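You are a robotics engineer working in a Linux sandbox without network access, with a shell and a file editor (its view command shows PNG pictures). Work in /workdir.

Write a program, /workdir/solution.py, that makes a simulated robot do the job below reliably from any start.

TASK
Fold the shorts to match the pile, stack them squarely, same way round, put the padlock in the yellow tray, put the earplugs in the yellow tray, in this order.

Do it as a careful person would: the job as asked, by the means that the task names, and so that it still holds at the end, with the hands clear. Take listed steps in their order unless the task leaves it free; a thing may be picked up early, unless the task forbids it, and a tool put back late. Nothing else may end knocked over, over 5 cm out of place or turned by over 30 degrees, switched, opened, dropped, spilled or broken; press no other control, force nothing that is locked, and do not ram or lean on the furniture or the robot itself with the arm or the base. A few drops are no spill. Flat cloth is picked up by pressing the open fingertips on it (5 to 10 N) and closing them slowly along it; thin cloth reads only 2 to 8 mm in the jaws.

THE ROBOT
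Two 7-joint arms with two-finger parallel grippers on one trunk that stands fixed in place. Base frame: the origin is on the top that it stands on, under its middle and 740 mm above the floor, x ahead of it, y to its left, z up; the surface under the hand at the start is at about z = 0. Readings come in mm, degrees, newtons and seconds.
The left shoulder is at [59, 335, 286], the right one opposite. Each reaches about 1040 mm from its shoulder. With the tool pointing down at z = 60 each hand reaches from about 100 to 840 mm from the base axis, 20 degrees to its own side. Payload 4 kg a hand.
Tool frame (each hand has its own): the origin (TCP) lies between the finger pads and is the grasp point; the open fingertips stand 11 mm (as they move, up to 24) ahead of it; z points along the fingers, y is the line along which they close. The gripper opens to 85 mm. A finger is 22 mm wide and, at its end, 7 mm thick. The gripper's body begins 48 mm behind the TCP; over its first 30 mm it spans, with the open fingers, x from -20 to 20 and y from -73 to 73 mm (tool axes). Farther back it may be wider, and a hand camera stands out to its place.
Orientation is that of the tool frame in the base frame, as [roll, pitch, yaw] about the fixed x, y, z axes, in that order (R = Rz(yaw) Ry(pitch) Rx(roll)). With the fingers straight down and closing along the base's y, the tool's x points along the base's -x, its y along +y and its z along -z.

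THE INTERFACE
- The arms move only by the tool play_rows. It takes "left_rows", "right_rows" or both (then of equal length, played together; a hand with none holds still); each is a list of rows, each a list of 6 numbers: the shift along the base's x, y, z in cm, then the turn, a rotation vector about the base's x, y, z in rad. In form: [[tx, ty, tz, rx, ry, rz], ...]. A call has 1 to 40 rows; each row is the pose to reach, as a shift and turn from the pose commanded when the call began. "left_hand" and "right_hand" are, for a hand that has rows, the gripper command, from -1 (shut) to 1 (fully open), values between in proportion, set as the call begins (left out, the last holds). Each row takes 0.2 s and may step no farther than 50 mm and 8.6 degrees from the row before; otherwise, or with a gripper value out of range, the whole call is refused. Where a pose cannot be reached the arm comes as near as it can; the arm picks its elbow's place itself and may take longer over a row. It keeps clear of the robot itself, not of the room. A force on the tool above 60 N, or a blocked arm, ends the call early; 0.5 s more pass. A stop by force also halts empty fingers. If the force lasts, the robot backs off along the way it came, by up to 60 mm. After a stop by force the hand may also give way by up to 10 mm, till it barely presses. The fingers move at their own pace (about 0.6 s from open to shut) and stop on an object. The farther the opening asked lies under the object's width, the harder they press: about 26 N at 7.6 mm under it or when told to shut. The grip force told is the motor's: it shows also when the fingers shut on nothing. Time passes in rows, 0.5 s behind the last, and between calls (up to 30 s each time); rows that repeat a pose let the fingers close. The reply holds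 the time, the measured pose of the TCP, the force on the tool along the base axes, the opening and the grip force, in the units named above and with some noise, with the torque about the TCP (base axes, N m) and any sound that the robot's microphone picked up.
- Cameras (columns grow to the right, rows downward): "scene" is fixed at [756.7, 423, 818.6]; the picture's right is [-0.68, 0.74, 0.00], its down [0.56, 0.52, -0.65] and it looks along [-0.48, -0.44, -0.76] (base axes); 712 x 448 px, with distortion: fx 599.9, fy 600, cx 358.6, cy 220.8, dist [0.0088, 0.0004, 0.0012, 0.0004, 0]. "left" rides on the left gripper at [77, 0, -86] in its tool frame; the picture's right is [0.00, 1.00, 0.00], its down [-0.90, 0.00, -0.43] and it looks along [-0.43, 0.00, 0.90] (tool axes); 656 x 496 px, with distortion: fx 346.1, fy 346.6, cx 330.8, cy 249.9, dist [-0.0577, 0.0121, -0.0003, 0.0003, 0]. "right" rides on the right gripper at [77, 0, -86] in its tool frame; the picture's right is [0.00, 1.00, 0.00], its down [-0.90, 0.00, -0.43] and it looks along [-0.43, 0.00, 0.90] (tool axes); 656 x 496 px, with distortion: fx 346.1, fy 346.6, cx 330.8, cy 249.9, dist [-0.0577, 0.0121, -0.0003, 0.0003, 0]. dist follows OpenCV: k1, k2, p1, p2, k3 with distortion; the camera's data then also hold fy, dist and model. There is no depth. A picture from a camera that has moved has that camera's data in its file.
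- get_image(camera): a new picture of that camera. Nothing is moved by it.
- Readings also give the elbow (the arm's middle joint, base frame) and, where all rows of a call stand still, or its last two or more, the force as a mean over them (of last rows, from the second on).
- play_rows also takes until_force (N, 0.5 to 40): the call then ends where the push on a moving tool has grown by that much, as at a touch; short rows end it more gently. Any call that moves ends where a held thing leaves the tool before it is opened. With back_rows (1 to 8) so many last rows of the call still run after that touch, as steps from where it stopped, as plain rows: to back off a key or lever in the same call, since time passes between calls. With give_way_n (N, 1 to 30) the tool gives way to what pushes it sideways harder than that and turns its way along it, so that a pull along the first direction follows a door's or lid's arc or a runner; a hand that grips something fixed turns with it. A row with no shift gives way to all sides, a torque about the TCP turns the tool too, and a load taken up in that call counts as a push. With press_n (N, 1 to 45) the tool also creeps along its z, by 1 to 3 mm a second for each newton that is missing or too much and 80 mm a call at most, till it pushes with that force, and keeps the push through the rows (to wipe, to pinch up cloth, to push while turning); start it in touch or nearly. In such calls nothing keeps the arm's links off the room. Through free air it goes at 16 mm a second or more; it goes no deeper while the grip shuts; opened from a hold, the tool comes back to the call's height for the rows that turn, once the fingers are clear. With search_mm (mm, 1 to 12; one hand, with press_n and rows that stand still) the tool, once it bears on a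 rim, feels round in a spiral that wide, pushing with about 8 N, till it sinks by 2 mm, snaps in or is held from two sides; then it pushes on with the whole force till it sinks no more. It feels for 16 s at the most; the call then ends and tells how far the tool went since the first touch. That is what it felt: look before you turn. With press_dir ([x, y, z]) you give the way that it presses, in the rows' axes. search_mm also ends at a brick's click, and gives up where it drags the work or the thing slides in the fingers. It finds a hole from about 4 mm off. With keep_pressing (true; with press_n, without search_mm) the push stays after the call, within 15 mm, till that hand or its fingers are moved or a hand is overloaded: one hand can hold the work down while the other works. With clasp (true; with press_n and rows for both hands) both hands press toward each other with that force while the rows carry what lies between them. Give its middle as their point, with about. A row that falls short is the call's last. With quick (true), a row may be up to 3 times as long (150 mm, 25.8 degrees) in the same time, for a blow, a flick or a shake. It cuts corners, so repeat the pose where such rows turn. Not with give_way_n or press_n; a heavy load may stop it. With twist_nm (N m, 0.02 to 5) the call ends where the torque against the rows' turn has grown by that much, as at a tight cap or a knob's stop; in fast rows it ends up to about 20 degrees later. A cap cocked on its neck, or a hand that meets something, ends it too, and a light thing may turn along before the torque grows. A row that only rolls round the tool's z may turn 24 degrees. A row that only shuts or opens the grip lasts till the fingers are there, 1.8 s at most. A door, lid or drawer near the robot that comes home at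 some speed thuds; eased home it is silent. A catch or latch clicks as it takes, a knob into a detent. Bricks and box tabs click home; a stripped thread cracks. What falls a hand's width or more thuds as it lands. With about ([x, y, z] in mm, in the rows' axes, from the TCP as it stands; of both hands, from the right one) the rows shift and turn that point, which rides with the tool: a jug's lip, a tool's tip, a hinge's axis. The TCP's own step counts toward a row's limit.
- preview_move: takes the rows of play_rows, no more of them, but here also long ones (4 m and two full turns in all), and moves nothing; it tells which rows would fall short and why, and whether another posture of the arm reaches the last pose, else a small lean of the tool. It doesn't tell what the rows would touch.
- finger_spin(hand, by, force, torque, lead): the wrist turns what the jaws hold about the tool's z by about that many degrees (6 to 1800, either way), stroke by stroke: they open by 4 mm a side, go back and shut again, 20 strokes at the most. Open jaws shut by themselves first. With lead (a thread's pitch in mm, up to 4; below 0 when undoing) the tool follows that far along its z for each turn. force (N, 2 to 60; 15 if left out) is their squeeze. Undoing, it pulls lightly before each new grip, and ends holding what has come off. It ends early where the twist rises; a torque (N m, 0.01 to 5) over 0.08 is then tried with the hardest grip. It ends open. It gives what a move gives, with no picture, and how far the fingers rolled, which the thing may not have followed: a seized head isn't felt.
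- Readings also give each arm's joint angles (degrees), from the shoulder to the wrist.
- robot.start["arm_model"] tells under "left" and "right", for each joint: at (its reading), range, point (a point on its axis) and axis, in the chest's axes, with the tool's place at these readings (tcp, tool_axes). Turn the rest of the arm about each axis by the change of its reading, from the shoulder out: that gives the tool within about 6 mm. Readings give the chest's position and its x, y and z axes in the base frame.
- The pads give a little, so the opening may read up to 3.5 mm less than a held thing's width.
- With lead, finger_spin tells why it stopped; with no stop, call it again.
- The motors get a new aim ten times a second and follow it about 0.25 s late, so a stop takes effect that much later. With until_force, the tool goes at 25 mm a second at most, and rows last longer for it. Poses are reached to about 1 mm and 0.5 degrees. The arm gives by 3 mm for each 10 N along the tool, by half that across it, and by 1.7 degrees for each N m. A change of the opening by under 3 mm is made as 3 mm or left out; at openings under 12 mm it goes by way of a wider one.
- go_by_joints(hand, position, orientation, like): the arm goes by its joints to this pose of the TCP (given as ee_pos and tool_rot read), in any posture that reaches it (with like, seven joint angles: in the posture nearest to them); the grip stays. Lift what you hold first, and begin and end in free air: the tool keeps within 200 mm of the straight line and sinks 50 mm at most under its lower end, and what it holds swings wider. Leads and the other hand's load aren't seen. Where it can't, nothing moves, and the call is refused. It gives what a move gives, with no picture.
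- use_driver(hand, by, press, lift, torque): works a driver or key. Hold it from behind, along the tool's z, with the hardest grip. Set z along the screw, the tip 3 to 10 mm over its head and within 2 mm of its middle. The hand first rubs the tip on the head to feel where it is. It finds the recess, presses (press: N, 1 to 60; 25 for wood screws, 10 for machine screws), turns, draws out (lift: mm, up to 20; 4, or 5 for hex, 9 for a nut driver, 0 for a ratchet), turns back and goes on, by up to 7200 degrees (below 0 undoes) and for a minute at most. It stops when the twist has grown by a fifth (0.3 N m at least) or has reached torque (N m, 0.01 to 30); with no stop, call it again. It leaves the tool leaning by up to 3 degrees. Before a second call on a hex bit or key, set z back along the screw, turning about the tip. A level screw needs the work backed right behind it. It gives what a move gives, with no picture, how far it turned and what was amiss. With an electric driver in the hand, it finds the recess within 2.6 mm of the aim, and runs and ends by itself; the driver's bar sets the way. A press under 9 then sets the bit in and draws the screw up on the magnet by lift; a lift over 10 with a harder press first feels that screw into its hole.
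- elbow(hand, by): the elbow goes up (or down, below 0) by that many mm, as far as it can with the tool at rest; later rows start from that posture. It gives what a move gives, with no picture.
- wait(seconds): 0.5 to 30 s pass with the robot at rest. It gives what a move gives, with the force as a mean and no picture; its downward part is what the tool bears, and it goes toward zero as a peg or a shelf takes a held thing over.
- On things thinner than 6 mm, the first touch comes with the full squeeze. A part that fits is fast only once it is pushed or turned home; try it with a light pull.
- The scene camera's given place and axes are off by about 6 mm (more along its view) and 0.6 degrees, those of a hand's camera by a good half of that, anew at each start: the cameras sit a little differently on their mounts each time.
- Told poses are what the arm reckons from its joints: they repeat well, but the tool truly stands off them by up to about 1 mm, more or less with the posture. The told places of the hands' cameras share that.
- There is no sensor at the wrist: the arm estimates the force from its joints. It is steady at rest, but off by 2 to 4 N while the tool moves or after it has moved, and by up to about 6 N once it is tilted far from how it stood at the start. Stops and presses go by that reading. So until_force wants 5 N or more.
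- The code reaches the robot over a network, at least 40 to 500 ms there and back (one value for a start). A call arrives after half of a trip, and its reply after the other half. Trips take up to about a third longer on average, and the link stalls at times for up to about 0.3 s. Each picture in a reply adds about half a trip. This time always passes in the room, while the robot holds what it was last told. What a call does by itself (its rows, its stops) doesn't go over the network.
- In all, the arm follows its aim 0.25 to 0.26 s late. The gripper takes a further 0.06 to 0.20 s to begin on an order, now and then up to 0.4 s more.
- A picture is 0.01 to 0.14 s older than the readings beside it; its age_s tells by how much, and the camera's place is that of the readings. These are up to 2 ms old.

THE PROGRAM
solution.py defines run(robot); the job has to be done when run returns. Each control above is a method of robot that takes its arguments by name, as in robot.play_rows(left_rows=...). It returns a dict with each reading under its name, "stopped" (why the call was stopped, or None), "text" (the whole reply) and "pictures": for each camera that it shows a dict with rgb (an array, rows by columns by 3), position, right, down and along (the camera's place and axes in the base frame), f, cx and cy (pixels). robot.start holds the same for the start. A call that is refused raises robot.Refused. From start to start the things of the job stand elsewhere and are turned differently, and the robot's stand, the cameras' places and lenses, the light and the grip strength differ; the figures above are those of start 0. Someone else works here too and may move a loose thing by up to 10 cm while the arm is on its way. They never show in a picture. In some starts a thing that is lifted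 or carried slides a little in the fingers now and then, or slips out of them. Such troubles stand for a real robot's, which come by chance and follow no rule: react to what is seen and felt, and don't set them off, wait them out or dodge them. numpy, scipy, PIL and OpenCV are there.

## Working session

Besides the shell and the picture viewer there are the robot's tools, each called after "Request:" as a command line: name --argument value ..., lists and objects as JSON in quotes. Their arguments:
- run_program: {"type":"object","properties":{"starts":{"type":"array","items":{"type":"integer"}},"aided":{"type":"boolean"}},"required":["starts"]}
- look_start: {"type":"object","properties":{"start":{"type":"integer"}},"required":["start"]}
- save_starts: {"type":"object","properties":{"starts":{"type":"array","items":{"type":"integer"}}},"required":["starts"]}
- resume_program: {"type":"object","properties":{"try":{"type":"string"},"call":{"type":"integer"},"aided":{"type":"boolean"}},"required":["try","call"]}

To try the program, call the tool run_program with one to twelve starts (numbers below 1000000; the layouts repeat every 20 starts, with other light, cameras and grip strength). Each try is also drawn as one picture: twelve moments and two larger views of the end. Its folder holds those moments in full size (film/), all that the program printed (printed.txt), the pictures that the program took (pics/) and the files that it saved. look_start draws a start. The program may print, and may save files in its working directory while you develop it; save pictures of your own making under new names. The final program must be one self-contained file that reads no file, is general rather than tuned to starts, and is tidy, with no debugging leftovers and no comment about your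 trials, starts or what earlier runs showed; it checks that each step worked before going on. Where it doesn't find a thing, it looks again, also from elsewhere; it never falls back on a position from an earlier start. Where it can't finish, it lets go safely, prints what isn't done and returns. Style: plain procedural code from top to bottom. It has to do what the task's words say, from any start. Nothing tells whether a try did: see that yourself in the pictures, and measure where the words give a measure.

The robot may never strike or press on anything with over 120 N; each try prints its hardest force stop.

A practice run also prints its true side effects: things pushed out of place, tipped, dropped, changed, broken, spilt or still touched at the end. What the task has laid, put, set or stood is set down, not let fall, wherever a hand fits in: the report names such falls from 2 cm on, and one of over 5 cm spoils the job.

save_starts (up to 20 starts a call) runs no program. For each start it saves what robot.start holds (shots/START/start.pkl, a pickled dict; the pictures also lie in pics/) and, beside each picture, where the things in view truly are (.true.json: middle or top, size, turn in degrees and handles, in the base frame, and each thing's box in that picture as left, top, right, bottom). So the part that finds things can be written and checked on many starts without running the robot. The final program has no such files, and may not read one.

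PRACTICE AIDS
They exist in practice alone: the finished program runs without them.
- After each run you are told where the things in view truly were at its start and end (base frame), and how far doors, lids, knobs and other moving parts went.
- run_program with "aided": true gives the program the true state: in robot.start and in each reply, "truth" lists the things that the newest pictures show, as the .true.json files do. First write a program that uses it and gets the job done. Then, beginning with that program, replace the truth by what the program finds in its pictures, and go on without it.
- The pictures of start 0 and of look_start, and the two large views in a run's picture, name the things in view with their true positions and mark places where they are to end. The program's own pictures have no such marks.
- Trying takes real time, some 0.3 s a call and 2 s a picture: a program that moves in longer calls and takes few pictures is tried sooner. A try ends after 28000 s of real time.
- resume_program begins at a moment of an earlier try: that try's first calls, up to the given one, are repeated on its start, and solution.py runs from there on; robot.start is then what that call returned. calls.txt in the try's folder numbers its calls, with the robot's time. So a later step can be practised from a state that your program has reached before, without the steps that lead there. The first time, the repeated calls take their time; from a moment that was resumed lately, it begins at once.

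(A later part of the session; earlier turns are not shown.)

Request:
run_program --starts '[40,52,49,58,43,41,48,54,47,51,44,59]' --aided true

```text
start 40: the program ran to its end; ended at 97 s after 50 calls; force stops 0; side effects: none; picture: runs/014_start40/film.png
truly, at the start (base frame, mm): blue work shorts middle [372.0, 295.0, 3.0], its own corners (two of the hem, then the upper outer ends) [[610.0, -22.0, 7.0], [610.0, 612.0, 7.0], [130.0, 493.0, 7.0], [131.0, 100.0, 11.0]], the middle of its top edge [130.0, 295.0, 2.0], 100% lying open; padlock middle [598.0, -195.0, 9.0], turned -116.0 degrees; issue tray top [476.0, -206.0, 4.0], turned 4.0 degrees; earplugs middle [586.0, -81.0, 10.0], turned 82.0 degrees; yellow tray middle [476.0, -206.0, 13.0], turned 4.0 degrees
truly, at the end (base frame, mm): blue work shorts middle [469.0, 739.0, 42.0], its own corners (two of the hem, then the upper outer ends) [[394.0, 877.0, 33.0], [387.0, 893.0, 38.0], [313.0, 781.0, 34.0], [314.0, 793.0, 51.0]], the middle of its top edge [318.0, 610.0, 51.0], 30% lying open; padlock middle [598.0, -195.0, 9.0], turned -116.0 degrees; issue tray top [476.0, -206.0, 4.0], turned 4.0 degrees; earplugs middle [586.0, -81.0, 10.0], turned 82.0 degrees; folded blue shorts middle [446.0, 779.0, 24.0], turned 89.0 degrees; folded blue shorts middle [450.0, 784.0, 8.0], turned 86.0 degrees

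start 52: the program ran to its end; ended at 95 s after 53 calls; force stops 0; side effects: none; picture: runs/014_start52/film.png
truly, at the start (base frame, mm): blue work shorts middle [372.0, 295.0, 3.0], its own corners (two of the hem, then the upper outer ends) [[610.0, -22.0, 7.0], [610.0, 612.0, 7.0], [130.0, 493.0, 7.0], [131.0, 100.0, 11.0]], the middle of its top edge [130.0, 295.0, 2.0], 100% lying open; padlock middle [554.0, -108.0, 9.0], turned 1.0 degrees; issue tray top [380.0, -95.0, 4.0], turned 90.0 degrees; earplugs middle [403.0, -260.0, 10.0], turned 161.0 degrees; yellow tray middle [380.0, -95.0, 13.0], turned 90.0 degrees
truly, at the end (base frame, mm): blue work shorts middle [402.0, 756.0, 41.0], its own corners (two of the hem, then the upper outer ends) [[317.0, 877.0, 33.0], [298.0, 895.0, 25.0], [240.0, 781.0, 34.0], [266.0, 814.0, 44.0]], the middle of its top edge [271.0, 631.0, 61.0], 31% lying open; padlock middle [554.0, -108.0, 9.0], turned 1.0 degrees; issue tray top [380.0, -95.0, 4.0], turned 90.0 degrees; earplugs middle [403.0, -260.0, 10.0], turned 161.0 degrees; folded blue shorts middle [388.0, 785.0, 24.0], turned 93.0 degrees; yellow tray middle [380.0, -95.0, 13.0], turned 90.0 degrees; folded blue shorts middle [393.0, 791.0, 8.0], turned 91.0 degrees

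start 49: the program ran to its end; ended at 114 s after 54 calls; force stops 1, the hardest at 60 N; side effects: none; picture: runs/014_start49/film.png
truly, at the start (base frame, mm): blue work shorts middle [372.0, 195.0, 3.0], its own corners (two of the hem, then the upper outer ends) [[610.0, -122.0, 7.0], [610.0, 512.0, 7.0], [130.0, 393.0, 7.0], [131.0, 0.0, 11.0]], the middle of its top edge [130.0, 195.0, 2.0], 100% lying open; padlock middle [591.0, -268.0, 9.0], turned -6.0 degrees; issue tray top [380.0, -195.0, 4.0], turned 90.0 degrees; earplugs middle [514.0, -188.0, 10.0], turned -129.0 degrees; yellow tray middle [380.0, -195.0, 13.0], turned 90.0 degrees
truly, at the end (base frame, mm): blue work shorts middle [403.0, 677.0, 43.0], its own corners (two of the hem, then the upper outer ends) [[362.0, 810.0, 33.0], [341.0, 833.0, 48.0], [265.0, 743.0, 35.0], [280.0, 770.0, 49.0]], the middle of its top edge [242.0, 579.0, 33.0], 28% lying open; padlock middle [591.0, -268.0, 9.0], turned -6.0 degrees; issue tray top [380.0, -195.0, 4.0], turned 90.0 degrees; earplugs middle [514.0, -188.0, 10.0], turned -129.0 degrees; folded blue shorts middle [378.0, 734.0, 24.0], turned 74.0 degrees; yellow tray middle [380.0, -195.0, 13.0], turned 90.0 degrees; folded blue shorts middle [384.0, 737.0, 8.0], turned 71.0 degrees

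start 58: the program ran to its end; ended at 91 s after 53 calls; force stops 0; side effects: none; picture: runs/014_start58/film.png
truly, at the start (base frame, mm): blue work shorts middle [372.0, 295.0, 3.0], its own corners (two of the hem, then the upper outer ends) [[610.0, -22.0, 7.0], [610.0, 612.0, 7.0], [130.0, 493.0, 7.0], [131.0, 100.0, 11.0]], the middle of its top edge [130.0, 295.0, 2.0], 100% lying open; padlock middle [546.0, -61.0, 9.0], turned 103.0 degrees; issue tray top [380.0, -95.0, 4.0], turned 90.0 degrees; earplugs middle [472.0, -255.0, 10.0], turned 173.0 degrees; yellow tray middle [380.0, -95.0, 13.0], turned 90.0 degrees
truly, at the end (base frame, mm): blue work shorts middle [401.0, 818.0, 41.0], its own corners (two of the hem, then the upper outer ends) [[315.0, 936.0, 33.0], [296.0, 967.0, 32.0], [226.0, 831.0, 33.0], [246.0, 843.0, 53.0]], the middle of its top edge [276.0, 658.0, 55.0], 32% lying open; padlock middle [546.0, -61.0, 9.0], turned 103.0 degrees; issue tray top [380.0, -95.0, 4.0], turned 90.0 degrees; earplugs middle [472.0, -255.0, 10.0], turned 173.0 degrees; folded blue shorts middle [384.0, 834.0, 24.0], turned 102.0 degrees; yellow tray middle [380.0, -95.0, 13.0], turned 90.0 degrees; folded blue shorts middle [388.0, 840.0, 8.0], turned 99.0 degrees

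start 43: the program ran to its end; ended at 100 s after 56 calls; force stops 0; side effects: none; picture: runs/014_start43/film.png
truly, at the start (base frame, mm): blue work shorts middle [372.0, 195.0, 3.0], its own corners (two of the hem, then the upper outer ends) [[610.0, -122.0, 7.0], [610.0, 512.0, 7.0], [130.0, 393.0, 7.0], [131.0, 0.0, 11.0]], the middle of its top edge [130.0, 195.0, 2.0], 100% lying open; padlock middle [544.0, -240.0, 9.0], turned 69.0 degrees; issue tray top [380.0, -195.0, 4.0], turned 90.0 degrees; earplugs middle [541.0, -174.0, 10.0], turned 86.0 degrees; yellow tray middle [380.0, -195.0, 13.0], turned 90.0 degrees
truly, at the end (base frame, mm): blue work shorts middle [406.0, 688.0, 41.0], its own corners (two of the hem, then the upper outer ends) [[380.0, 831.0, 33.0], [364.0, 859.0, 34.0], [262.0, 765.0, 33.0], [292.0, 796.0, 51.0]], the middle of its top edge [232.0, 621.0, 52.0], 31% lying open; padlock middle [544.0, -240.0, 9.0], turned 69.0 degrees; issue tray top [380.0, -195.0, 4.0], turned 90.0 degrees; earplugs middle [541.0, -174.0, 10.0], turned 86.0 degrees; folded blue shorts middle [393.0, 732.0, 24.0], turned 69.0 degrees; yellow tray middle [380.0, -195.0, 13.0], turned 90.0 degrees; folded blue shorts middle [400.0, 735.0, 8.0], turned 66.0 degrees

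start 41: the program ran to its end; ended at 103 s after 56 calls; force stops 0; side effects: none; picture: runs/014_start41/film.png
truly, at the start (base frame, mm): blue work shorts middle [372.0, 295.0, 3.0], its own corners (two of the hem, then the upper outer ends) [[610.0, -22.0, 7.0], [610.0, 612.0, 7.0], [130.0, 493.0, 7.0], [131.0, 100.0, 11.0]], the middle of its top edge [130.0, 295.0, 2.0], 100% lying open; padlock middle [513.0, -129.0, 9.0], turned -68.0 degrees; issue tray top [380.0, -95.0, 4.0], turned 90.0 degrees; earplugs middle [514.0, -240.0, 10.0], turned -52.0 degrees; yellow tray middle [380.0, -95.0, 13.0], turned 90.0 degrees
truly, at the end (base frame, mm): blue work shorts middle [450.0, 808.0, 42.0], its own corners (two of the hem, then the upper outer ends) [[356.0, 907.0, 33.0], [346.0, 944.0, 34.0], [274.0, 806.0, 32.0], [286.0, 839.0, 46.0]], the middle of its top edge [320.0, 659.0, 56.0], 31% lying open; padlock middle [513.0, -129.0, 9.0], turned -68.0 degrees; issue tray top [380.0, -95.0, 4.0], turned 90.0 degrees; earplugs middle [514.0, -240.0, 10.0], turned -52.0 degrees; folded blue shorts middle [428.0, 824.0, 24.0], turned 108.0 degrees; yellow tray middle [380.0, -95.0, 13.0], turned 90.0 degrees; folded blue shorts middle [431.0, 831.0, 8.0], turned 105.0 degrees

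start 48: the program ran to its end; ended at 92 s after 50 calls; force stops 0; side effects: none; picture: runs/014_start48/film.png
truly, at the start (base frame, mm): blue work shorts middle [372.0, 95.0, 3.0], its own corners (two of the hem, then the upper outer ends) [[610.0, -222.0, 7.0], [610.0, 412.0, 7.0], [130.0, 293.0, 7.0], [131.0, -100.0, 11.0]], the middle of its top edge [130.0, 95.0, 2.0], 100% lying open; padlock middle [612.0, -283.0, 9.0], turned -137.0 degrees; issue tray top [380.0, -295.0, 4.0], turned 90.0 degrees; earplugs middle [512.0, -266.0, 10.0], turned 79.0 degrees; yellow tray middle [380.0, -295.0, 13.0], turned 90.0 degrees
truly, at the end (base frame, mm): blue work shorts middle [404.0, 613.0, 43.0], its own corners (two of the hem, then the upper outer ends) [[394.0, 762.0, 33.0], [372.0, 781.0, 39.0], [237.0, 669.0, 34.0], [235.0, 657.0, 54.0]], the middle of its top edge [243.0, 478.0, 45.0], 29% lying open; padlock middle [612.0, -283.0, 9.0], turned -137.0 degrees; issue tray top [380.0, -295.0, 4.0], turned 90.0 degrees; earplugs middle [512.0, -266.0, 10.0], turned 79.0 degrees; folded blue shorts middle [387.0, 637.0, 24.0], turned 89.0 degrees; yellow tray middle [380.0, -295.0, 13.0], turned 90.0 degrees; folded blue shorts middle [393.0, 642.0, 8.0], turned 86.0 degrees

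start 54: the program ran to its end; ended at 91 s after 54 calls; force stops 0; side effects: none; picture: runs/014_start54/film.png
truly, at the start (base frame, mm): blue work shorts middle [372.0, 295.0, 3.0], its own corners (two of the hem, then the upper outer ends) [[610.0, -22.0, 7.0], [610.0, 612.0, 7.0], [130.0, 493.0, 7.0], [131.0, 100.0, 11.0]], the middle of its top edge [130.0, 295.0, 2.0], 100% lying open; padlock middle [514.0, -76.0, 9.0], turned 47.0 degrees; issue tray top [380.0, -95.0, 4.0], turned 90.0 degrees; earplugs middle [589.0, -198.0, 10.0], turned 44.0 degrees; yellow tray middle [380.0, -95.0, 13.0], turned 90.0 degrees
truly, at the end (base frame, mm): blue work shorts middle [433.0, 758.0, 43.0], its own corners (two of the hem, then the upper outer ends) [[403.0, 919.0, 35.0], [377.0, 926.0, 35.0], [251.0, 736.0, 33.0], [254.0, 763.0, 46.0]], the middle of its top edge [315.0, 586.0, 42.0], 31% lying open; padlock middle [514.0, -76.0, 9.0], turned 47.0 degrees; issue tray top [380.0, -95.0, 4.0], turned 90.0 degrees; earplugs middle [589.0, -198.0, 10.0], turned 44.0 degrees; folded blue shorts middle [397.0, 780.0, 24.0], turned 97.0 degrees; yellow tray middle [380.0, -95.0, 13.0], turned 90.0 degrees; folded blue shorts middle [402.0, 786.0, 8.0], turned 94.0 degrees

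start 47: the program ran to its end; ended at 100 s after 54 calls; force stops 0; side effects: none; picture: runs/014_start47/film.png
truly, at the start (base frame, mm): blue work shorts middle [372.0, 295.0, 3.0], its own corners (two of the hem, then the upper outer ends) [[610.0, -22.0, 7.0], [610.0, 612.0, 7.0], [130.0, 493.0, 7.0], [131.0, 100.0, 11.0]], the middle of its top edge [130.0, 295.0, 2.0], 100% lying open; padlock middle [563.0, -235.0, 9.0], turned 135.0 degrees; issue tray top [380.0, -95.0, 4.0], turned 90.0 degrees; earplugs middle [583.0, -117.0, 10.0], turned 100.0 degrees; yellow tray middle [380.0, -95.0, 13.0], turned 90.0 degrees
truly, at the end (base frame, mm): blue work shorts middle [377.0, 800.0, 42.0], its own corners (two of the hem, then the upper outer ends) [[308.0, 938.0, 34.0], [287.0, 952.0, 45.0], [205.0, 756.0, 32.0], [199.0, 769.0, 53.0]], the middle of its top edge [284.0, 611.0, 33.0], 31% lying open; padlock middle [563.0, -235.0, 9.0], turned 135.0 degrees; issue tray top [380.0, -95.0, 4.0], turned 90.0 degrees; earplugs middle [583.0, -117.0, 10.0], turned 100.0 degrees; folded blue shorts middle [339.0, 824.0, 24.0], turned 107.0 degrees; yellow tray middle [380.0, -95.0, 13.0], turned 90.0 degrees; folded blue shorts middle [342.0, 831.0, 8.0], turned 105.0 degrees

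start 51: the program ran to its end; ended at 98 s after 50 calls; force stops 0; side effects: none; picture: runs/014_start51/film.png
truly, at the start (base frame, mm): blue work shorts middle [372.0, 195.0, 3.0], its own corners (two of the hem, then the upper outer ends) [[610.0, -122.0, 7.0], [610.0, 512.0, 7.0], [130.0, 393.0, 7.0], [131.0, 0.0, 11.0]], the middle of its top edge [130.0, 195.0, 2.0], 100% lying open; padlock middle [554.0, -269.0, 9.0], turned -85.0 degrees; issue tray top [380.0, -195.0, 4.0], turned 90.0 degrees; earplugs middle [562.0, -195.0, 10.0], turned 31.0 degrees; yellow tray middle [380.0, -195.0, 13.0], turned 90.0 degrees
truly, at the end (base frame, mm): blue work shorts middle [467.0, 690.0, 41.0], its own corners (two of the hem, then the upper outer ends) [[405.0, 810.0, 33.0], [380.0, 839.0, 34.0], [278.0, 678.0, 24.0], [284.0, 677.0, 52.0]], the middle of its top edge [348.0, 506.0, 48.0], 32% lying open; padlock middle [554.0, -269.0, 9.0], turned -85.0 degrees; issue tray top [380.0, -195.0, 4.0], turned 90.0 degrees; earplugs middle [562.0, -195.0, 10.0], turned 31.0 degrees; folded blue shorts middle [440.0, 717.0, 24.0], turned 108.0 degrees; yellow tray middle [380.0, -195.0, 13.0], turned 90.0 degrees; folded blue shorts middle [443.0, 724.0, 8.0], turned 106.0 degrees

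start 44: the program ran to its end; ended at 94 s after 50 calls; force stops 0; side effects: none; picture: runs/014_start44/film.png
truly, at the start (base frame, mm): blue work shorts middle [372.0, 145.0, 3.0], its own corners (two of the hem, then the upper outer ends) [[610.0, -172.0, 7.0], [610.0, 462.0, 7.0], [130.0, 343.0, 7.0], [131.0, -50.0, 11.0]], the middle of its top edge [130.0, 145.0, 2.0], 100% lying open; padlock middle [522.0, -288.0, 9.0], turned -1.0 degrees; issue tray top [380.0, -245.0, 4.0], turned 90.0 degrees; earplugs middle [591.0, -358.0, 10.0], turned 145.0 degrees; yellow tray middle [380.0, -245.0, 13.0], turned 90.0 degrees
truly, at the end (base frame, mm): blue work shorts middle [473.0, 646.0, 41.0], its own corners (two of the hem, then the upper outer ends) [[451.0, 782.0, 34.0], [422.0, 797.0, 34.0], [300.0, 708.0, 23.0], [298.0, 695.0, 53.0]], the middle of its top edge [301.0, 518.0, 42.0], 31% lying open; padlock middle [522.0, -288.0, 9.0], turned -1.0 degrees; issue tray top [380.0, -245.0, 4.0], turned 90.0 degrees; earplugs middle [591.0, -358.0, 10.0], turned 145.0 degrees; folded blue shorts middle [464.0, 675.0, 24.0], turned 92.0 degrees; yellow tray middle [380.0, -245.0, 13.0], turned 90.0 degrees; folded blue shorts middle [469.0, 681.0, 8.0], turned 89.0 degrees

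start 59: the program ran to its end; ended at 86 s after 49 calls; force stops 0; side effects: none; picture: runs/014_start59/film.png
truly, at the start (base frame, mm): blue work shorts middle [372.0, 295.0, 3.0], its own corners (two of the hem, then the upper outer ends) [[610.0, -22.0, 7.0], [610.0, 612.0, 7.0], [130.0, 493.0, 7.0], [131.0, 100.0, 11.0]], the middle of its top edge [130.0, 295.0, 2.0], 100% lying open; padlock middle [513.0, -200.0, 9.0], turned -44.0 degrees; issue tray top [380.0, -95.0, 4.0], turned 90.0 degrees; earplugs middle [518.0, -95.0, 10.0], turned -21.0 degrees; yellow tray middle [380.0, -95.0, 13.0], turned 90.0 degrees
truly, at the end (base frame, mm): blue work shorts middle [414.0, 781.0, 40.0], its own corners (two of the hem, then the upper outer ends) [[397.0, 897.0, 33.0], [371.0, 932.0, 35.0], [258.0, 796.0, 1.0], [223.0, 819.0, 33.0]], the middle of its top edge [241.0, 634.0, 39.0], 33% lying open; padlock middle [513.0, -200.0, 9.0], turned -44.0 degrees; issue tray top [380.0, -95.0, 4.0], turned 90.0 degrees; earplugs middle [518.0, -95.0, 10.0], turned -21.0 degrees; folded blue shorts middle [393.0, 800.0, 24.0], turned 95.0 degrees; yellow tray middle [380.0, -95.0, 13.0], turned 90.0 degrees; folded blue shorts middle [397.0, 807.0, 8.0], turned 93.0 degrees
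```

```bash
cd /workdir; cat dev/main.py; cat dev/dbg.py; cat dev/var.py; cat dev/mk.sh
```

```text
"""Fold the shorts and stack them on the pile, then put the padlock and the earplugs in the yellow tray.

The shorts are folded right half over left with a hand on each corner. Both hands then pinch
them across the middle, lift them so that they hang double, and lay them down legs first.
The left hand draws them the rest of the way onto the pile.

Lengths are in mm and angles in degrees, in the base frame.
A pose is [x, y, z of the shut fingertips, yaw, lean of the fingers toward +x, lean toward +y].
A frame is (origin, heading). A garment's frame has a from the waist toward the legs, b to the left.
"""
import cv2
import numpy as np
from scipy.spatial.transform import Rotation

HANDS = ("left", "right")
SHOULDER = {"left": np.array([60, 335, 286]), "right": np.array([60, -335, 286])}
FINGERS_DOWN = Rotation.from_euler("xyz", [180, 0, 180], degrees=True)
TIP = 23                    # shut fingertips ahead of the TCP
CAMERA = [77, 0, -86]       # hand camera in the tool frame
WRIST = 310                 # wrist behind the TCP
WRIST_SPAN = (300, 705)     # distances from shoulder to wrist at which an arm moves well
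OPEN = 85
PRESS = {"press_n": 8, "press_dir": [0, 0, -1]}

PILE_TOP = 32
TRAY = {"hue": (38, 75), "size": (150, 115), "height": 25}
TRAY_FLOOR = 4
THINGS = {"padlock": {"hue": (-25, 6), "size": (38, 30), "height": 17},
          "earplugs": {"hue": (8, 36), "size": (55, 36), "height": 20}}
SHACKLE = 35


# ---------------------------------------------------------------- geometry

def unit(heading):
    return np.array([np.cos(np.radians(heading)), np.sin(np.radians(heading))])


def heading_of(vector):
    return np.degrees(np.arctan2(vector[1], vector[0]))


def wrap(angle, period=360):
    return (angle + period / 2) % period - period / 2


def to_base(frame, a, b):
    origin, heading = frame
    return origin + a * unit(heading) + b * unit(heading + 90)


def to_frame(frame, points):
    origin, heading = frame
    return (points - origin) @ unit(heading), (points - origin) @ unit(heading + 90)


def pose(xy, z, yaw, lean=(0, 0)):
    return np.array([*xy, z, yaw, *lean], float)


def shifted(q, xy=(0, 0), z=0):
    return q + pose(xy, z, 0)


def lean_rotation(lean):
    return Rotation.from_rotvec(np.radians([lean[1], -lean[0], 0]))


def tool_of(q):
    """TCP position and rotation of a pose."""
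    rotation = lean_rotation(q[4:]) * Rotation.from_euler("z", q[3], degrees=True) * FINGERS_DOWN
    return q[:3] - rotation.apply([0, 0, TIP]), rotation


def wrist_of(hand, q):
    """The wrist as seen from the shoulder."""
    position, rotation = tool_of(q)
    return position - rotation.apply([0, 0, WRIST]) - SHOULDER[hand]


def span(hand, q):
    return np.linalg.norm(wrist_of(hand, q))


def reachable(hand, q, toward=None, most=70):
    """The pose with as much more lean, along the given heading, as the arm needs to get there."""
    if toward is None:
        toward = heading_of(q[:2] - SHOULDER[hand][:2])
    more = pose((0, 0), 0, 0, unit(toward)) * (1 if span(hand, q) > WRIST_SPAN[0] else -1)
    for _ in range(most):
        if WRIST_SPAN[0] <= span(hand, q) <= WRIST_SPAN[1]:
            break
        q = q + more
    return q


# ---------------------------------------------------------------- motion

def measured_tool(bot, hand):
    reply = bot["reply"]
    return np.array(reply[hand + "_ee_pos"], float), Rotation.from_euler("xyz", reply[hand + "_tool_rot"], degrees=True)


def where(bot, hand):
    position, rotation = measured_tool(bot, hand)
    along = rotation.apply([0, 0, 1])
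    lean = unit(heading_of(along)) * np.degrees(np.arccos(np.clip(-along[2], -1, 1)))
    yaw = (lean_rotation(lean).inv() * rotation * FINGERS_DOWN.inv()).as_euler("zyx", degrees=True)[0]
    return np.array([*(position + TIP * along), yaw, *lean])


def opening(bot, hand):
    return bot["reply"][hand + "_opening"]


def play(bot, rows, grip, **options):
    """One call of play_rows; grip is an opening in mm. Returns why it stopped, or None."""
    for hand in rows:
        options[hand + "_rows"] = np.array(rows[hand], float).tolist()
        if grip is not None:
            options[hand + "_hand"] = float(np.clip(2 * grip / OPEN - 1, -1, 1))
    bot["reply"] = bot["robot"].play_rows(**options)
    note(bot, list(rows))  #DBG
    return bot["reply"]["stopped"]


def stay(bot, hands, rows, grip=None, **options):
    return play(bot, {hand: np.zeros((rows, 6)) for hand in hands}, grip, **options)


def last_joint(bot, hand, q, turn):
    """About what the last joint, counted like the yaw, will read at q if the hand turns by so much."""
    swing = heading_of(wrist_of(hand, q)) - heading_of(wrist_of(hand, where(bot, hand)))
    return bot["reply"][hand + "_joint angles"][6] * (-1 if hand == "left" else 1) + turn - swing


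def move(bot, ways, step=45, grip=None, **options):
    """Lead each hand in ways through its poses, all in step. Returns why it stopped, or None."""
    ways = {hand: np.array(way, ndmin=2) for hand, way in ways.items()}
    for hand, way in ways.items():
        way[:, 3] = np.unwrap(way[:, 3], period=360)
        start = where(bot, hand)
        turn = wrap(way[0, 3] - start[3])
        if abs(turn) > 20:
            turn = min(turn, turn - 360, turn + 360, key=lambda by: abs(last_joint(bot, hand, way[0], by)))
        start[3] = way[0, 3] - turn
        ways[hand] = np.vstack([start, way])
    legs = np.abs([np.diff(way, axis=0) for way in ways.values()])
    length = np.linalg.norm(legs[..., :3], axis=2) + TIP * np.radians(np.linalg.norm(legs[..., 4:], axis=2))
    counts = np.ceil(np.maximum(length / step, np.linalg.norm(legs[..., 3:], axis=2) / 6.8).max(axis=0) + 1e-6)
    marks = [(leg, k / count) for leg, count in enumerate(counts) for k in range(1, int(count) + 1)]
    for first in range(0, len(marks), 40):
        rows = {}
        for hand, way in ways.items():
            here, facing = measured_tool(bot, hand)
            tools = [tool_of(way[leg] + part * (way[leg + 1] - way[leg])) for leg, part in marks[first:first + 40]]
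            rows[hand] = [[*(position - here) / 10, *(rotation * facing.inv()).as_rotvec()] for position, rotation in tools]
        stopped = play(bot, rows, grip, **options)
        if stopped:
            return stopped
    return None


def travel(bot, ways, step=45, grip=None):
    """A move that has to run to its end."""
    stopped = move(bot, ways, step, grip)
    if stopped:
        raise RuntimeError("a move was stopped: " + str(stopped))


# ---------------------------------------------------------------- pictures

def snap(bot, camera):
    bot["reply"] = {**bot["reply"], **bot["robot"].get_image(camera=camera)}
    note_picture(bot, camera)  #DBG
    return bot["reply"]["pictures"][camera]


def grid_around(centre, half, step):
    ticks = np.arange(-half, half + step / 2, step)
    return np.dstack(np.meshgrid(centre[0] + ticks, centre[1] + ticks, indexing="ij"))


def top_view(picture, grid, height):
    """A hand camera's colours at the grid's points on a level plane, and which of them it sees clear of the fingers."""
    rays = np.dstack([grid, np.full(grid.shape[:2], height)]) - picture["position"]
    depth = np.maximum(rays @ picture["along"], 1e-3)
    x = np.clip(rays @ picture["right"] / depth, -1.3, 1.3)
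    y = np.clip(rays @ picture["down"] / depth, -1.3, 1.3)
    k1, k2, p1, p2, k3 = picture.get("dist", np.zeros(5))
    r2 = x * x + y * y
    scale = 1 + r2 * (k1 + r2 * (k2 + r2 * k3))
    column = (x * scale + 2 * p1 * x * y + p2 * (r2 + 2 * x * x)) * picture["f"] + picture["cx"]
    row = (y * scale + 2 * p2 * x * y + p1 * (r2 + 2 * y * y)) * picture.get("fy", picture["f"]) + picture["cy"]
    rgb = cv2.GaussianBlur(np.asarray(picture["rgb"], np.float32), (0, 0), 0.8)
    seen = (column > 1) & (column < rgb.shape[1] - 2) & (row > 1) & (y < 0.09)
    return cv2.remap(rgb, column.astype(np.float32), row.astype(np.float32), cv2.INTER_LINEAR), seen


def disc(radius):
    return cv2.getStructuringElement(cv2.MORPH_ELLIPSE, (2 * radius + 1, 2 * radius + 1))


def blobs(mask, least):
    count, labels, stats, _ = cv2.connectedComponentsWithStats(mask.astype(np.uint8), connectivity=4)
    return [labels == i for i in range(1, count) if stats[i, cv2.CC_STAT_AREA] >= least]


def all_seen(blob, seen):
    return bool(seen[cv2.dilate(blob.astype(np.uint8), disc(3)) > 0].all())


def is_cloth(colours):
    red, blue = colours[..., 0], colours[..., 2]
    return (blue - red) > 0.1 * (blue + red + 30)


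def garments(pictures, centre, height):
    """The garments in these pictures: the points of each, and whether it is seen whole."""
    grid = grid_around(centre, 560, 2)
    views = [top_view(picture, grid, height) for picture in pictures]
    cloth = np.any([is_cloth(colours) & seen for colours, seen in views], axis=0) & (grid[..., 0] > 0)
    seen = np.any([seen for _, seen in views], axis=0)
    cloth = cv2.morphologyEx(cloth.astype(np.uint8), cv2.MORPH_CLOSE, disc(1))
    # garments that touch are told apart by their broad cores
    cores = blobs(cv2.distanceTransform(cloth, cv2.DIST_L2, 5) > 27, 100)
    distances = [cv2.distanceTransform((~core).astype(np.uint8), cv2.DIST_L2, 5) for core in cores]
    found = []
    for distance in distances:
        blob = max(blobs((cloth > 0) & (distance < 60) & (distance <= np.min(distances, axis=0)), 1), key=np.sum)
        found.append((grid[blob], all_seen(blob, seen)))
    return found


def view_pose(hand, xy, height, yaw, lean):
    """The pose that brings the hand's camera to that height over xy, or as near as the arm reaches."""
    q = pose(xy, height, yaw, lean * unit(yaw + 180))
    position, rotation = tool_of(q)
    offset = q[:3] - position - rotation.apply(CAMERA)
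    q = shifted(q, offset[:2], offset[2])
    while span(hand, q) > WRIST_SPAN[1]:
        q = shifted(q, -5 * unit(heading_of(wrist_of(hand, q))))
    return q


def survey(bot, hand, spot, yaw, height):
    """Two pictures that together show a wide stretch of the table round the spot."""
    over = spot + 0.2 * height * unit(yaw + 180)
    over[0] = np.clip(over[0], 400, 600)
    pictures = []
    for lean in (16, -10):
        travel(bot, {hand: view_pose(hand, over, height, yaw, lean)}, grip=OPEN)
        pictures.append(snap(bot, hand))
    return pictures


def find_garment(bot, name, guess, height, yaw, y_range):
    """The points of the largest garment within y_range, looked for till it is seen whole."""
    spot = np.array(guess, float)
    for elsewhere in ([0, 150], [0, -150], [80, 0], [0, 0]):
        found = garments(survey(bot, "left", spot, yaw, 450), spot, height)
        found = [(points, whole) for points, whole in found if y_range[0] < points[:, 1].mean() < y_range[1]]
        if not found:
            spot = np.add(guess, elsewhere)
            continue
        points, whole = max(found, key=lambda garment: len(garment[0]))
        if whole:
            return points
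        spot = (points.min(axis=0) + points.max(axis=0)) / 2
    raise RuntimeError(f"could not get a clear view of the {name}")


def lowest(along, across, stations):
    """The least value of across at each station of along."""
    return np.array([across[np.abs(along - station) < 3].min(initial=1e4) for station in stations])


def measure_flat(points):
    """Frame, length, and half widths at waist and hem of the shorts as they lie open."""
    waist, hem = [np.array([points[np.argmax(points @ [end, side])] for side in (-1, 1)]) for end in (-1, 1)]
    axis = hem.mean(axis=0) - waist.mean(axis=0)
    half = {"waist": np.linalg.norm(waist[1] - waist[0]) / 2, "hem": np.linalg.norm(hem[1] - hem[0]) / 2}
    if half["waist"] > half["hem"] or abs(heading_of(axis)) > 25:
        raise RuntimeError("the shorts do not lie open with their waist toward the robot")
    return (waist.mean(axis=0), heading_of(axis)), np.linalg.norm(axis), half


def measure_folded(points):
    """Frame of a garment folded lengthwise, with its origin where that fold meets the waist, and its length."""
    heading = wrap(cv2.minAreaRect(points.astype(np.float32))[2], 90)
    along, across = np.arange(20, 230, 10), np.arange(20, 160, 10)
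    for _ in range(3):
        a, b = to_frame((0, heading), points)
        rise = lowest(a - a.min(), b, along)
        heading += np.degrees(np.arctan(np.median(rise[10:] - rise[:-10]) / 100))
    a, b = to_frame((0, heading), points)
    side = np.median(lowest(a - a.min(), b, along))
    waist = np.median(lowest(b - side, a, across))
    end = -np.median(lowest(b - side, -a, across + 50))
    return (to_base((0, heading), waist, side), heading), end - waist


def edge_near_corner(picture, frame, a, b, end):
    """From close by: the place on the right edge, 20 mm from the corner near a, b. end is 1 at the hem, -1 at the waist."""
    grid = grid_around(to_base(frame, a, b), 70, 1)
    found = blobs(is_cloth(top_view(picture, grid, 5)[0]), 1000)
    if not found:
        return None
    along, across = to_frame(frame, grid[max(found, key=np.sum)])
    station = along[np.argmax(end * along - across)] - 20 * end
    edge = np.array([station, lowest(along, across, [station])[0]])
    return edge if np.linalg.norm(edge - [a, b]) < 30 else None


def table_colour(picture):
    pixels = np.asarray(picture["rgb"], np.float32)[:250:4, ::4].reshape(-1, 3)
    pale = pixels[pixels.min(axis=1) >= 0.65 * pixels.max(axis=1)]
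    return np.median(pale[pale.sum(axis=1) >= np.percentile(pale.sum(axis=1), 60)], axis=0)


def colour_mask(picture, grid, kind):
    """Where the picture shows the kind's colour, what it sees at all, and its brightness against the table's."""
    colours, seen = top_view(picture, grid, kind["height"])
    hue, saturation, value = cv2.split(cv2.cvtColor(colours / table_colour(picture), cv2.COLOR_RGB2HSV))
    vivid = (saturation > 0.25) & (value > 0.15) & seen
    mask = vivid & (kind["hue"][0] < wrap(hue)) & (wrap(hue) < kind["hue"][1])
    if kind is THINGS["earplugs"]:
        # red blurs into orange where it borders on yellow
        red = vivid & (saturation > 0.4) & (np.abs(wrap(hue)) < THINGS["padlock"]["hue"][1])
        mask &= cv2.dilate(cv2.erode(red.astype(np.uint8), disc(2)), disc(7)) == 0
    return mask, seen, value


def spot_thing(picture, centre, half, kind):
    """The patch of the kind's colour that is nearest to its size, as a dict, or None."""
    grid = grid_around(centre, half, 1)
    mask, seen, value = colour_mask(picture, grid, kind)
    found = []
    for blob in blobs(cv2.morphologyEx(mask.astype(np.uint8), cv2.MORPH_CLOSE, disc(2)), 120):
        hull = cv2.convexHull(grid[blob].astype(np.float32))
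        middle, size, heading = cv2.minAreaRect(hull)
        fill = cv2.contourArea(hull) / max(size[0] * size[1], 1)
        if size[0] < size[1]:
            size, heading = size[::-1], heading + 90
        found.append({"frame": (np.array(middle), heading), "size": np.array(size), "whole": all_seen(blob, seen),
< truncated lines 347-424 >
...))
        return reachable(hand, q, heading)

    travel(bot, {hand: spot(hand, 100) for hand in HANDS}, grip=width)
    for hand, end in (("left", 1), ("right", -1)):
        edges[hand] = edge_near_corner(snap(bot, hand), frame, *edges[hand], end)
        if edges[hand] is None:
            return False
        log("EDGE", hand, to_base(frame, *edges[hand]).round(1))  #DBG
    return pinch(bot, {hand: spot(hand, 0) for hand in HANDS}, width)


def swing_over(bot, frame, length, half):
    """Carry the pinched edge over in an arc, lay it just inside the left edge, and let go."""
    heading = frame[1]
    left = unit(heading + 90)
    starts = {hand: where(bot, hand) for hand in HANDS}
    ends = {"left": pose(to_base(frame, length - 20 + V["ha"], half["hem"] - V["hb"]), 14, heading + 180, -25 * left),
            "right": pose(to_base(frame, 20 + V["wa"], half["waist"] - V["wb"]), 14, heading + 180, -20 * unit(heading))}
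    ends["right"] = reachable("right", ends["right"], heading + 90)
    radius = {hand: (ends[hand] - starts[hand])[:2] @ left / 2 for hand in HANDS}
    ways = {hand: [] for hand in HANDS}
    for hand in HANDS:
        starts[hand][3] = heading + 180
        for across in radius["left"] * np.r_[np.linspace(-0.97, 0.9, 26), 0.95, 0.98, 1]:
            across = np.clip(across, -radius[hand], radius[hand])
            part = (across / radius[hand] + 1) / 2
            q = starts[hand] + part * (ends[hand] - starts[hand])
            q[2] = 10 + 4 * part + 0.5 * (radius[hand] - abs(across)) + 0.45 * np.sqrt(radius[hand] ** 2 - across ** 2)
            slack = (15 if hand == "right" else -5) * np.sin(np.pi * part)
            ways[hand].append(shifted(q, slack * unit(heading)))
    travel(bot, ways, step=30)
    peek(bot, "laid")  #DBG
    stay(bot, HANDS, 1, grip=V["op"])
    travel(bot, {hand: [shifted(ends[hand], V["wy"] * left, V["wz"]), shifted(ends[hand], (V["wy"] + 5) * left + [10, 0], 60)]
                 for hand in HANDS}, step=12)


def fold_lengthwise(bot):
    """Fold the right half over the left. Returns the points of the folded shorts."""
    guess = np.array([400, where(bot, "left")[1]])
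    found = garments([bot["reply"]["pictures"][hand] for hand in HANDS], guess, 5)
    if found:
        guess[1] = max(found, key=lambda garment: len(garment[0]))[0][:, 1].mean()
    clear = view_pose("right", [480, guess[1] - 520], 400, 180, 0)
    travel(bot, {"left": view_pose("left", guess + [90, 0], 450, 180, 16), "right": clear})
    for _ in range(3):
        flat = find_garment(bot, "shorts", guess, 5, 180, (-400, 500))
        frame, length, half = measure_flat(flat)
        log("FLAT", frame[0].round(1), round(frame[1], 1), round(length), {k: round(v) for k, v in half.items()}, len(flat) * 4)  #DBG
        if pinch_right_edge(bot, frame, length, half):
            break
        travel(bot, {"right": [shifted(where(bot, "right"), z=100), clear]})
        guess = flat.mean(axis=0)
    else:
        raise RuntimeError("could not pinch the edge of the shorts")
    swing_over(bot, frame, length, half)
    travel(bot, {"left": pose(to_base(frame, 320, 200), 260, 225), "right": pose(to_base(frame, 200, -150), 150, 225, (0, 10))},
           grip=OPEN)
    return frame, flat


def both_hands(frame, z, gap):
    """Poses that hold the cross fold: the right hand at the frame's origin, the left one gap to the left of it."""
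    origin, heading = frame
    return {"right": reachable("right", pose(origin, z, heading + V["ry"], (6 if V["ry"] == 180 else 0) * unit(heading + 90)), 80),
            "left": reachable("left", pose(to_base(frame, 0, gap), z, heading + V["ly"], (-6 if V["ly"] == 180 else 0) * unit(heading + 90)))}


def carry(bot, stations, gap, step):
    """Lead both hands through stations of (place of the right hand, heading, height)."""
    poses = [both_hands((origin, heading), z, gap) for origin, heading, z in stations]
    travel(bot, {hand: [q[hand] for q in poses] for hand in HANDS}, step=step)


def fold_onto_pile(bot, frame, flat):
    """Lift the shorts by the cross fold and lay them on the pile, legs underneath."""
    pile_points = find_garment(bot, "pile", to_base(frame, 270, 510), PILE_TOP - 7, 270, (frame[0][1] + 330, 1300))
    pile, pile_length = measure_folded(pile_points)
    log("PILE", pile[0].round(1), round(pile[1], 1), round(pile_length, 1), len(pile_points) * 4)  #DBG
    fold = pile_length + V["fa"]
    inset = V["rb"]
    for _ in range(3):
        points = find_garment(bot, "shorts", to_base(frame, 240, 150), 8, 270, (-400, frame[0][1] + 300))
        shorts, _ = measure_folded(points)
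        a, b = to_frame(shorts, points)
        gap = -lowest(a, -b, [fold - 35 if V["ly"] == 270 else fold + 8])[0] - V["lb"] - inset
        log("HALF", shorts[0].round(1), round(shorts[1], 1), round(_, 1), round(len(points) / len(flat), 3), round(gap + inset), b.max().round())  #DBG
        if not 0.45 < len(points) / len(flat) < 0.62:
            raise RuntimeError("the lengthwise fold did not come out")
        start = to_base(shorts, fold, inset)
        travel(bot, both_hands((start, shorts[1]), 100, gap), grip=V["o2"])
        if pinch(bot, both_hands((start, shorts[1]), 0, gap), V["o2"], V["f2"], V["again"]):
            break
        travel(bot, {"right": pose(to_base(frame, 200, -150), 150, 225, (0, 10))})
    else:
        raise RuntimeError("could not pinch the shorts at the cross fold")

    # the right arm lays its end down as near to the pile as it reaches
    heading = pile[1] + V["dth"]
    ahead, diagonal = unit(heading), unit(heading + V["dd"])
    goal = to_base(pile, pile_length - V["ga"], inset + V["gb"])
    for short in range(0, 500, 5):
        landing = goal - short * diagonal
        if span("right", reachable("right", pose(landing, 25, heading + 270), 75, 45)) <= WRIST_SPAN[1]:
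            break
    back = unit(shorts[1] + 180)
    hang, low = fold + 25, PILE_TOP + 14
    run_up = min(290, (landing[0] - 190) / ahead[0])
    log("DRAG", short, round(run_up))  #DBG
    carry(bot, [(start, shorts[1], 60), (start + 40 * back, shorts[1], 170), (start + 80 * back, shorts[1], hang)], gap, 25)
    peek(bot, "hang", "scene")  #DBG
    carry(bot, [(landing - run_up * ahead, heading, hang)], gap, 25)
    stay(bot, HANDS, 3)
    peek(bot, "over")  #DBG
    way_down = [(landing - (run_up + part * (30 - run_up)) * ahead, heading, hang + part * (low + 4 - hang))
                for part in np.linspace(0.1, 1, 10)]
    carry(bot, way_down + [(landing, heading, low)], gap, 20)
    peek(bot, "lay")  #DBG
    stay(bot, ["right"], 1, grip=30)
    here = where(bot, "right")
    out = ahead if V["ry"] == 270 else unit(heading - 90)
    travel(bot, {"right": [shifted(here, 30 * out, 3), shifted(here, 35 * out + [0, -20], 60)]}, step=15)
    travel(bot, {"right": pose((450, frame[0][1] - 100), 250, here[3] - wrap(here[3] - 225), (0, 10))}, grip=OPEN)

    # the left hand draws them the rest of the way
    end = reachable("left", pose(to_base((goal, heading), 0, gap), low, heading + V["ly"]))
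    travel(bot, {"left": end}, step=12)
    peek(bot, "drag")  #DBG
    stay(bot, ["left"], 1, grip=30)
    out = 35 * ahead if V["ly"] == 270 else 25 * unit(heading + 90)
    travel(bot, {"left": [reachable("left", shifted(end, out, z)) for z in (3 if V["ly"] == 270 else 12, 70)]}, step=15)
    judge(bot, pile, pile_length)  #DBG
    if V.get("clothonly"): return  #DBG
    stack = find_garment(bot, "stack", pile_points.mean(axis=0), PILE_TOP + 5, 270, (frame[0][1] + 330, 1300))
    a, b = to_frame(pile, stack)
    log("STACK", *np.round([a.min(), a.max() - pile_length, b.min(), b.max()]))  #DBG


# ---------------------------------------------------------------- the small things

def yaw_near(heading, period=180):
    """Of the yaws that are alike for a grip, the one that leaves the camera on the side away from the robot."""
    return 190 + wrap(heading - 190, period)


def lies_in(thing, tray):
    a, b = to_frame(tray["frame"], thing["frame"][0])
    return abs(a) < TRAY["size"][0] / 2 - 14 and abs(b) < TRAY["size"][1] / 2 - 14


def pick_up(bot, kind, thing):
    """Grip the thing across its frame and lift it just over the tray's rim. Tells whether it is held."""
    middle, heading = thing["frame"]
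    width = thing["size"][1]
    grasp = pose(middle, 3, yaw_near(heading))
    travel(bot, {"right": [shifted(grasp, z=100), shifted(grasp, z=45)]}, grip=min(width + 18, OPEN))
    again = spot_thing(snap(bot, "right"), middle, 100, kind)
    if again is None or np.linalg.norm(again["frame"][0] - middle) > 20:
        return False
    if not move(bot, {"right": grasp}, step=10, until_force=8):
        stay(bot, ["right"], 1, grip=0)
        if abs(opening(bot, "right") - width) < 9 and not move(bot, {"right": shifted(grasp, z=36)}, step=15):
            return opening(bot, "right") > 10
    let_go(bot, min(width + 18, OPEN))
    return False


def let_go(bot, width):
    stay(bot, ["right"], 1, grip=width)
    here = where(bot, "right")
    travel(bot, {"right": shifted(here, z=110 - here[2])}, step=25)


def tray_is_at(picture, tray):
    """Whether the yellow in this picture still covers the tray's known place."""
    grid = grid_around(tray["frame"][0], 200, 2)
    yellow, seen, _ = colour_mask(picture, grid, TRAY)
    a, b = to_frame(tray["frame"], grid)
    outside = np.maximum(np.abs(a) - TRAY["size"][0] / 2, np.abs(b) - TRAY["size"][1] / 2)
    log("TRAYAT", yellow[seen & (outside < -6)].mean().round(2), (yellow & (outside > 8)).sum() / max(yellow.sum(), 1))  #DBG
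    return yellow[seen & (outside < -6)].mean() > 0.5 and (yellow & (outside > 8)).sum() < 0.03 * yellow.sum()


def put_in_tray(bot, name, side):
    """Set the thing down in one half of the tray: side is 1 for the half away from the robot or to its left, else -1."""
    kind = THINGS[name]
    tray = find_thing(bot, "tray", TRAY, bot.get("tray"))
    guess = None
    for _ in range(6):
        thing = find_thing(bot, name, kind, guess)
        guess = thing["frame"][0]
        log("THING", name, guess.round(1), round(thing["frame"][1]), thing["size"].round(), "TRAY", tray["frame"][0].round(1), round(tray["frame"][1]), tray["size"].round())  #DBG
        if lies_in(thing, tray):
            return
        if not pick_up(bot, kind, thing):
            continue
        middle, long_way = tray["frame"][0], 45 + wrap(tray["frame"][1] - 45, 180)
        held = where(bot, "right")
        held[3] = yaw_near(thing["frame"][1])
        yaw = yaw_near(long_way + 90)
        place = middle + 28 * side * unit(long_way)
        if name == "padlock":
            place = place - SHACKLE / 2 * unit(thing["frame"][1] + yaw - held[3])
        bot["tray"] = middle
        stopped = move(bot, {"right": pose(place, held[2], yaw)}, step=25)
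        if not stopped and tray_is_at(snap(bot, "right"), tray):
            move(bot, {"right": pose(place, TRAY_FLOOR + 3, yaw)}, step=8, until_force=8)
        guess = where(bot, "right")[:2]
        let_go(bot, thing["size"][1] + 12)
    raise RuntimeError(f"could not get the {name} into the tray")


def run(robot):
    bot = {"robot": robot, "reply": robot.start}
    begin(bot)  #DBG
    frame, flat = fold_lengthwise(bot)
    fold_onto_pile(bot, frame, flat)
    if V.get("clothonly"): return  #DBG
    put_in_tray(bot, "padlock", 1)
    put_in_tray(bot, "earplugs", -1)

# ======== development only
import time
V=dict(ly=270,ry=270,f2=8,again=0,ha=0,hb=34,wa=-4,wb=24,op=24,wy=15,wz=14,fa=10,rb=38,lb=55,o2=70,dth=0,dd=45,ga=35,gb=0)
S={}
PADS=np.array( [[598, -195], [513, -129], [536, -213], [544, -240], [522, -288], [594, -205], [532, -194], [563, -235], [612, -283], [591, -268], [580, -224], [555, -269], [554, -108], [520, -165], [514, -76], [510, -99], [524, -200], [524, -198], [546, -60], [513, -200]] )
def log(*a):
    with open('log.txt','a') as f: print(*a,file=f)
KNOWN=('t:','left_','right_','chest','left joints','right joints')
def note(bot,hands):
    import sys
    r=bot['reply']; S['n']+=1
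    f=sys._getframe(2); names=[]
    while f and f.f_code.co_name!='run': names.append(f.f_code.co_name); f=f.f_back
    tag=[n for n in names if n not in('travel','move','stay')][:1]
    s=' | '.join(f"{h[0]} {np.round(where(bot,h)[:3],1).tolist()} {np.round(where(bot,h)[3:]).astype(int).tolist()} F{r[h+'_force']} o{r[h+'_opening']} g{r[h+'_gripper_force']} j{[int(round(a)) for a in r[h+'_joint angles']]} e{[int(a) for a in r[h+'_elbow']]}" for h in hands).replace(', ',',')
    log(f"#{S['n']} t{r['t']}",*tag,s,*[l for l in r['text'].split('\n') if not l.startswith(KNOWN)])
def truth(bot,name): return [t for t in bot['reply'].get('truth',[]) if name in t['name']]
def short(v): return str(np.round(v).astype(int).tolist()).replace(' ','')
def note_picture(bot,cam):
    S['n']+=1; log(f"#{S['n']} pic {cam} {S.pop('tag','')}")
    for t in truth(bot,'work shorts'):
        line=' '.join(short(t[k]) for k in('centre','own_corners','top_z','neck'))
        if line!=S.get('line'): log('   TRUTH',line)
        S['line']=line
    for t in truth(bot,'folded'):
        if t['centre'][2]>16 and S.get('pile')!=(t['centre'],t['yaw']): S['pile']=(t['centre'],t['yaw']); log('   TPILE',t['centre'],t['yaw'])
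    for n in ('padlock','earplugs','yellow tray'):
        for t in truth(bot,n):
            if 'centre' in t and S.get(n)!=(t['centre'],t['yaw'],t['tilt']): S[n]=(t['centre'],t['yaw'],t['tilt']); log('   TOBJ',n,*S[n])
def peek(bot,tag,*cams):
    if tag in V.get('peek',''):
        for c in cams+('left',)+(('right',) if tag in V.get('peekr','') else ()): S['tag']=tag; snap(bot,c)
def judge(bot,pile,length):
    if not V.get('peek'): return
    mid=to_base(pile,length/2,158)
    travel(bot,{'left':view_pose('left',mid,520,pile[1]+270,20)}); S['tag']='judge'; snap(bot,'left')
    for t in truth(bot,'work shorts'):
        if 'pile' in S:
            f=(np.array(S['pile'][0][:2]),wrap(S['pile'][1],90))
            log('JUDGE',*[short([*to_frame(f,np.array(p[:2])),p[2]]) for p in t['own_corners']+[t['neck'],t['centre']]],'top',t['top_z'],'corners',*[short(to_frame(f,np.array(p[:2]))) for p in t['corners']])
def begin(bot):
    S['n']=0; open('log.txt','w').close()
    t=truth(bot,'padlock'); lay=int(np.argmin(np.linalg.norm(PADS-t[0]['centre'][:2],axis=1))) if t else -1
    V.update(variant(lay)); log('VAR',lay,variant(lay)); note_picture(bot,'start'); S['n']=0
def variant(lay):
    v=dict(peek='pressed closed laid hang over lay drag',clothonly=1)
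    A=dict(o2=85,f2=8,lb=45); B=dict(o2=85,f2=18,lb=45); C=dict(o2=66,again=66,lb=45,ga=45,f2=10)
    D=dict(o2=80,ly=180,lb=32,dd=50,ga=25); E=dict(o2=80,ly=180,ry=180,lb=32,rb=32,dd=50,ga=25)
    v.update({0:A,12:A,9:B,18:B,3:C,1:C,8:D,14:D,7:D,11:E,4:E,19:E}[lay])
    return v
#!/bin/bash
cat /workdir/dev/main.py /workdir/dev/dbg.py /workdir/dev/var.py > /workdir/solution.py; python3 -m py_compile /workdir/solution.py; date +%T
```

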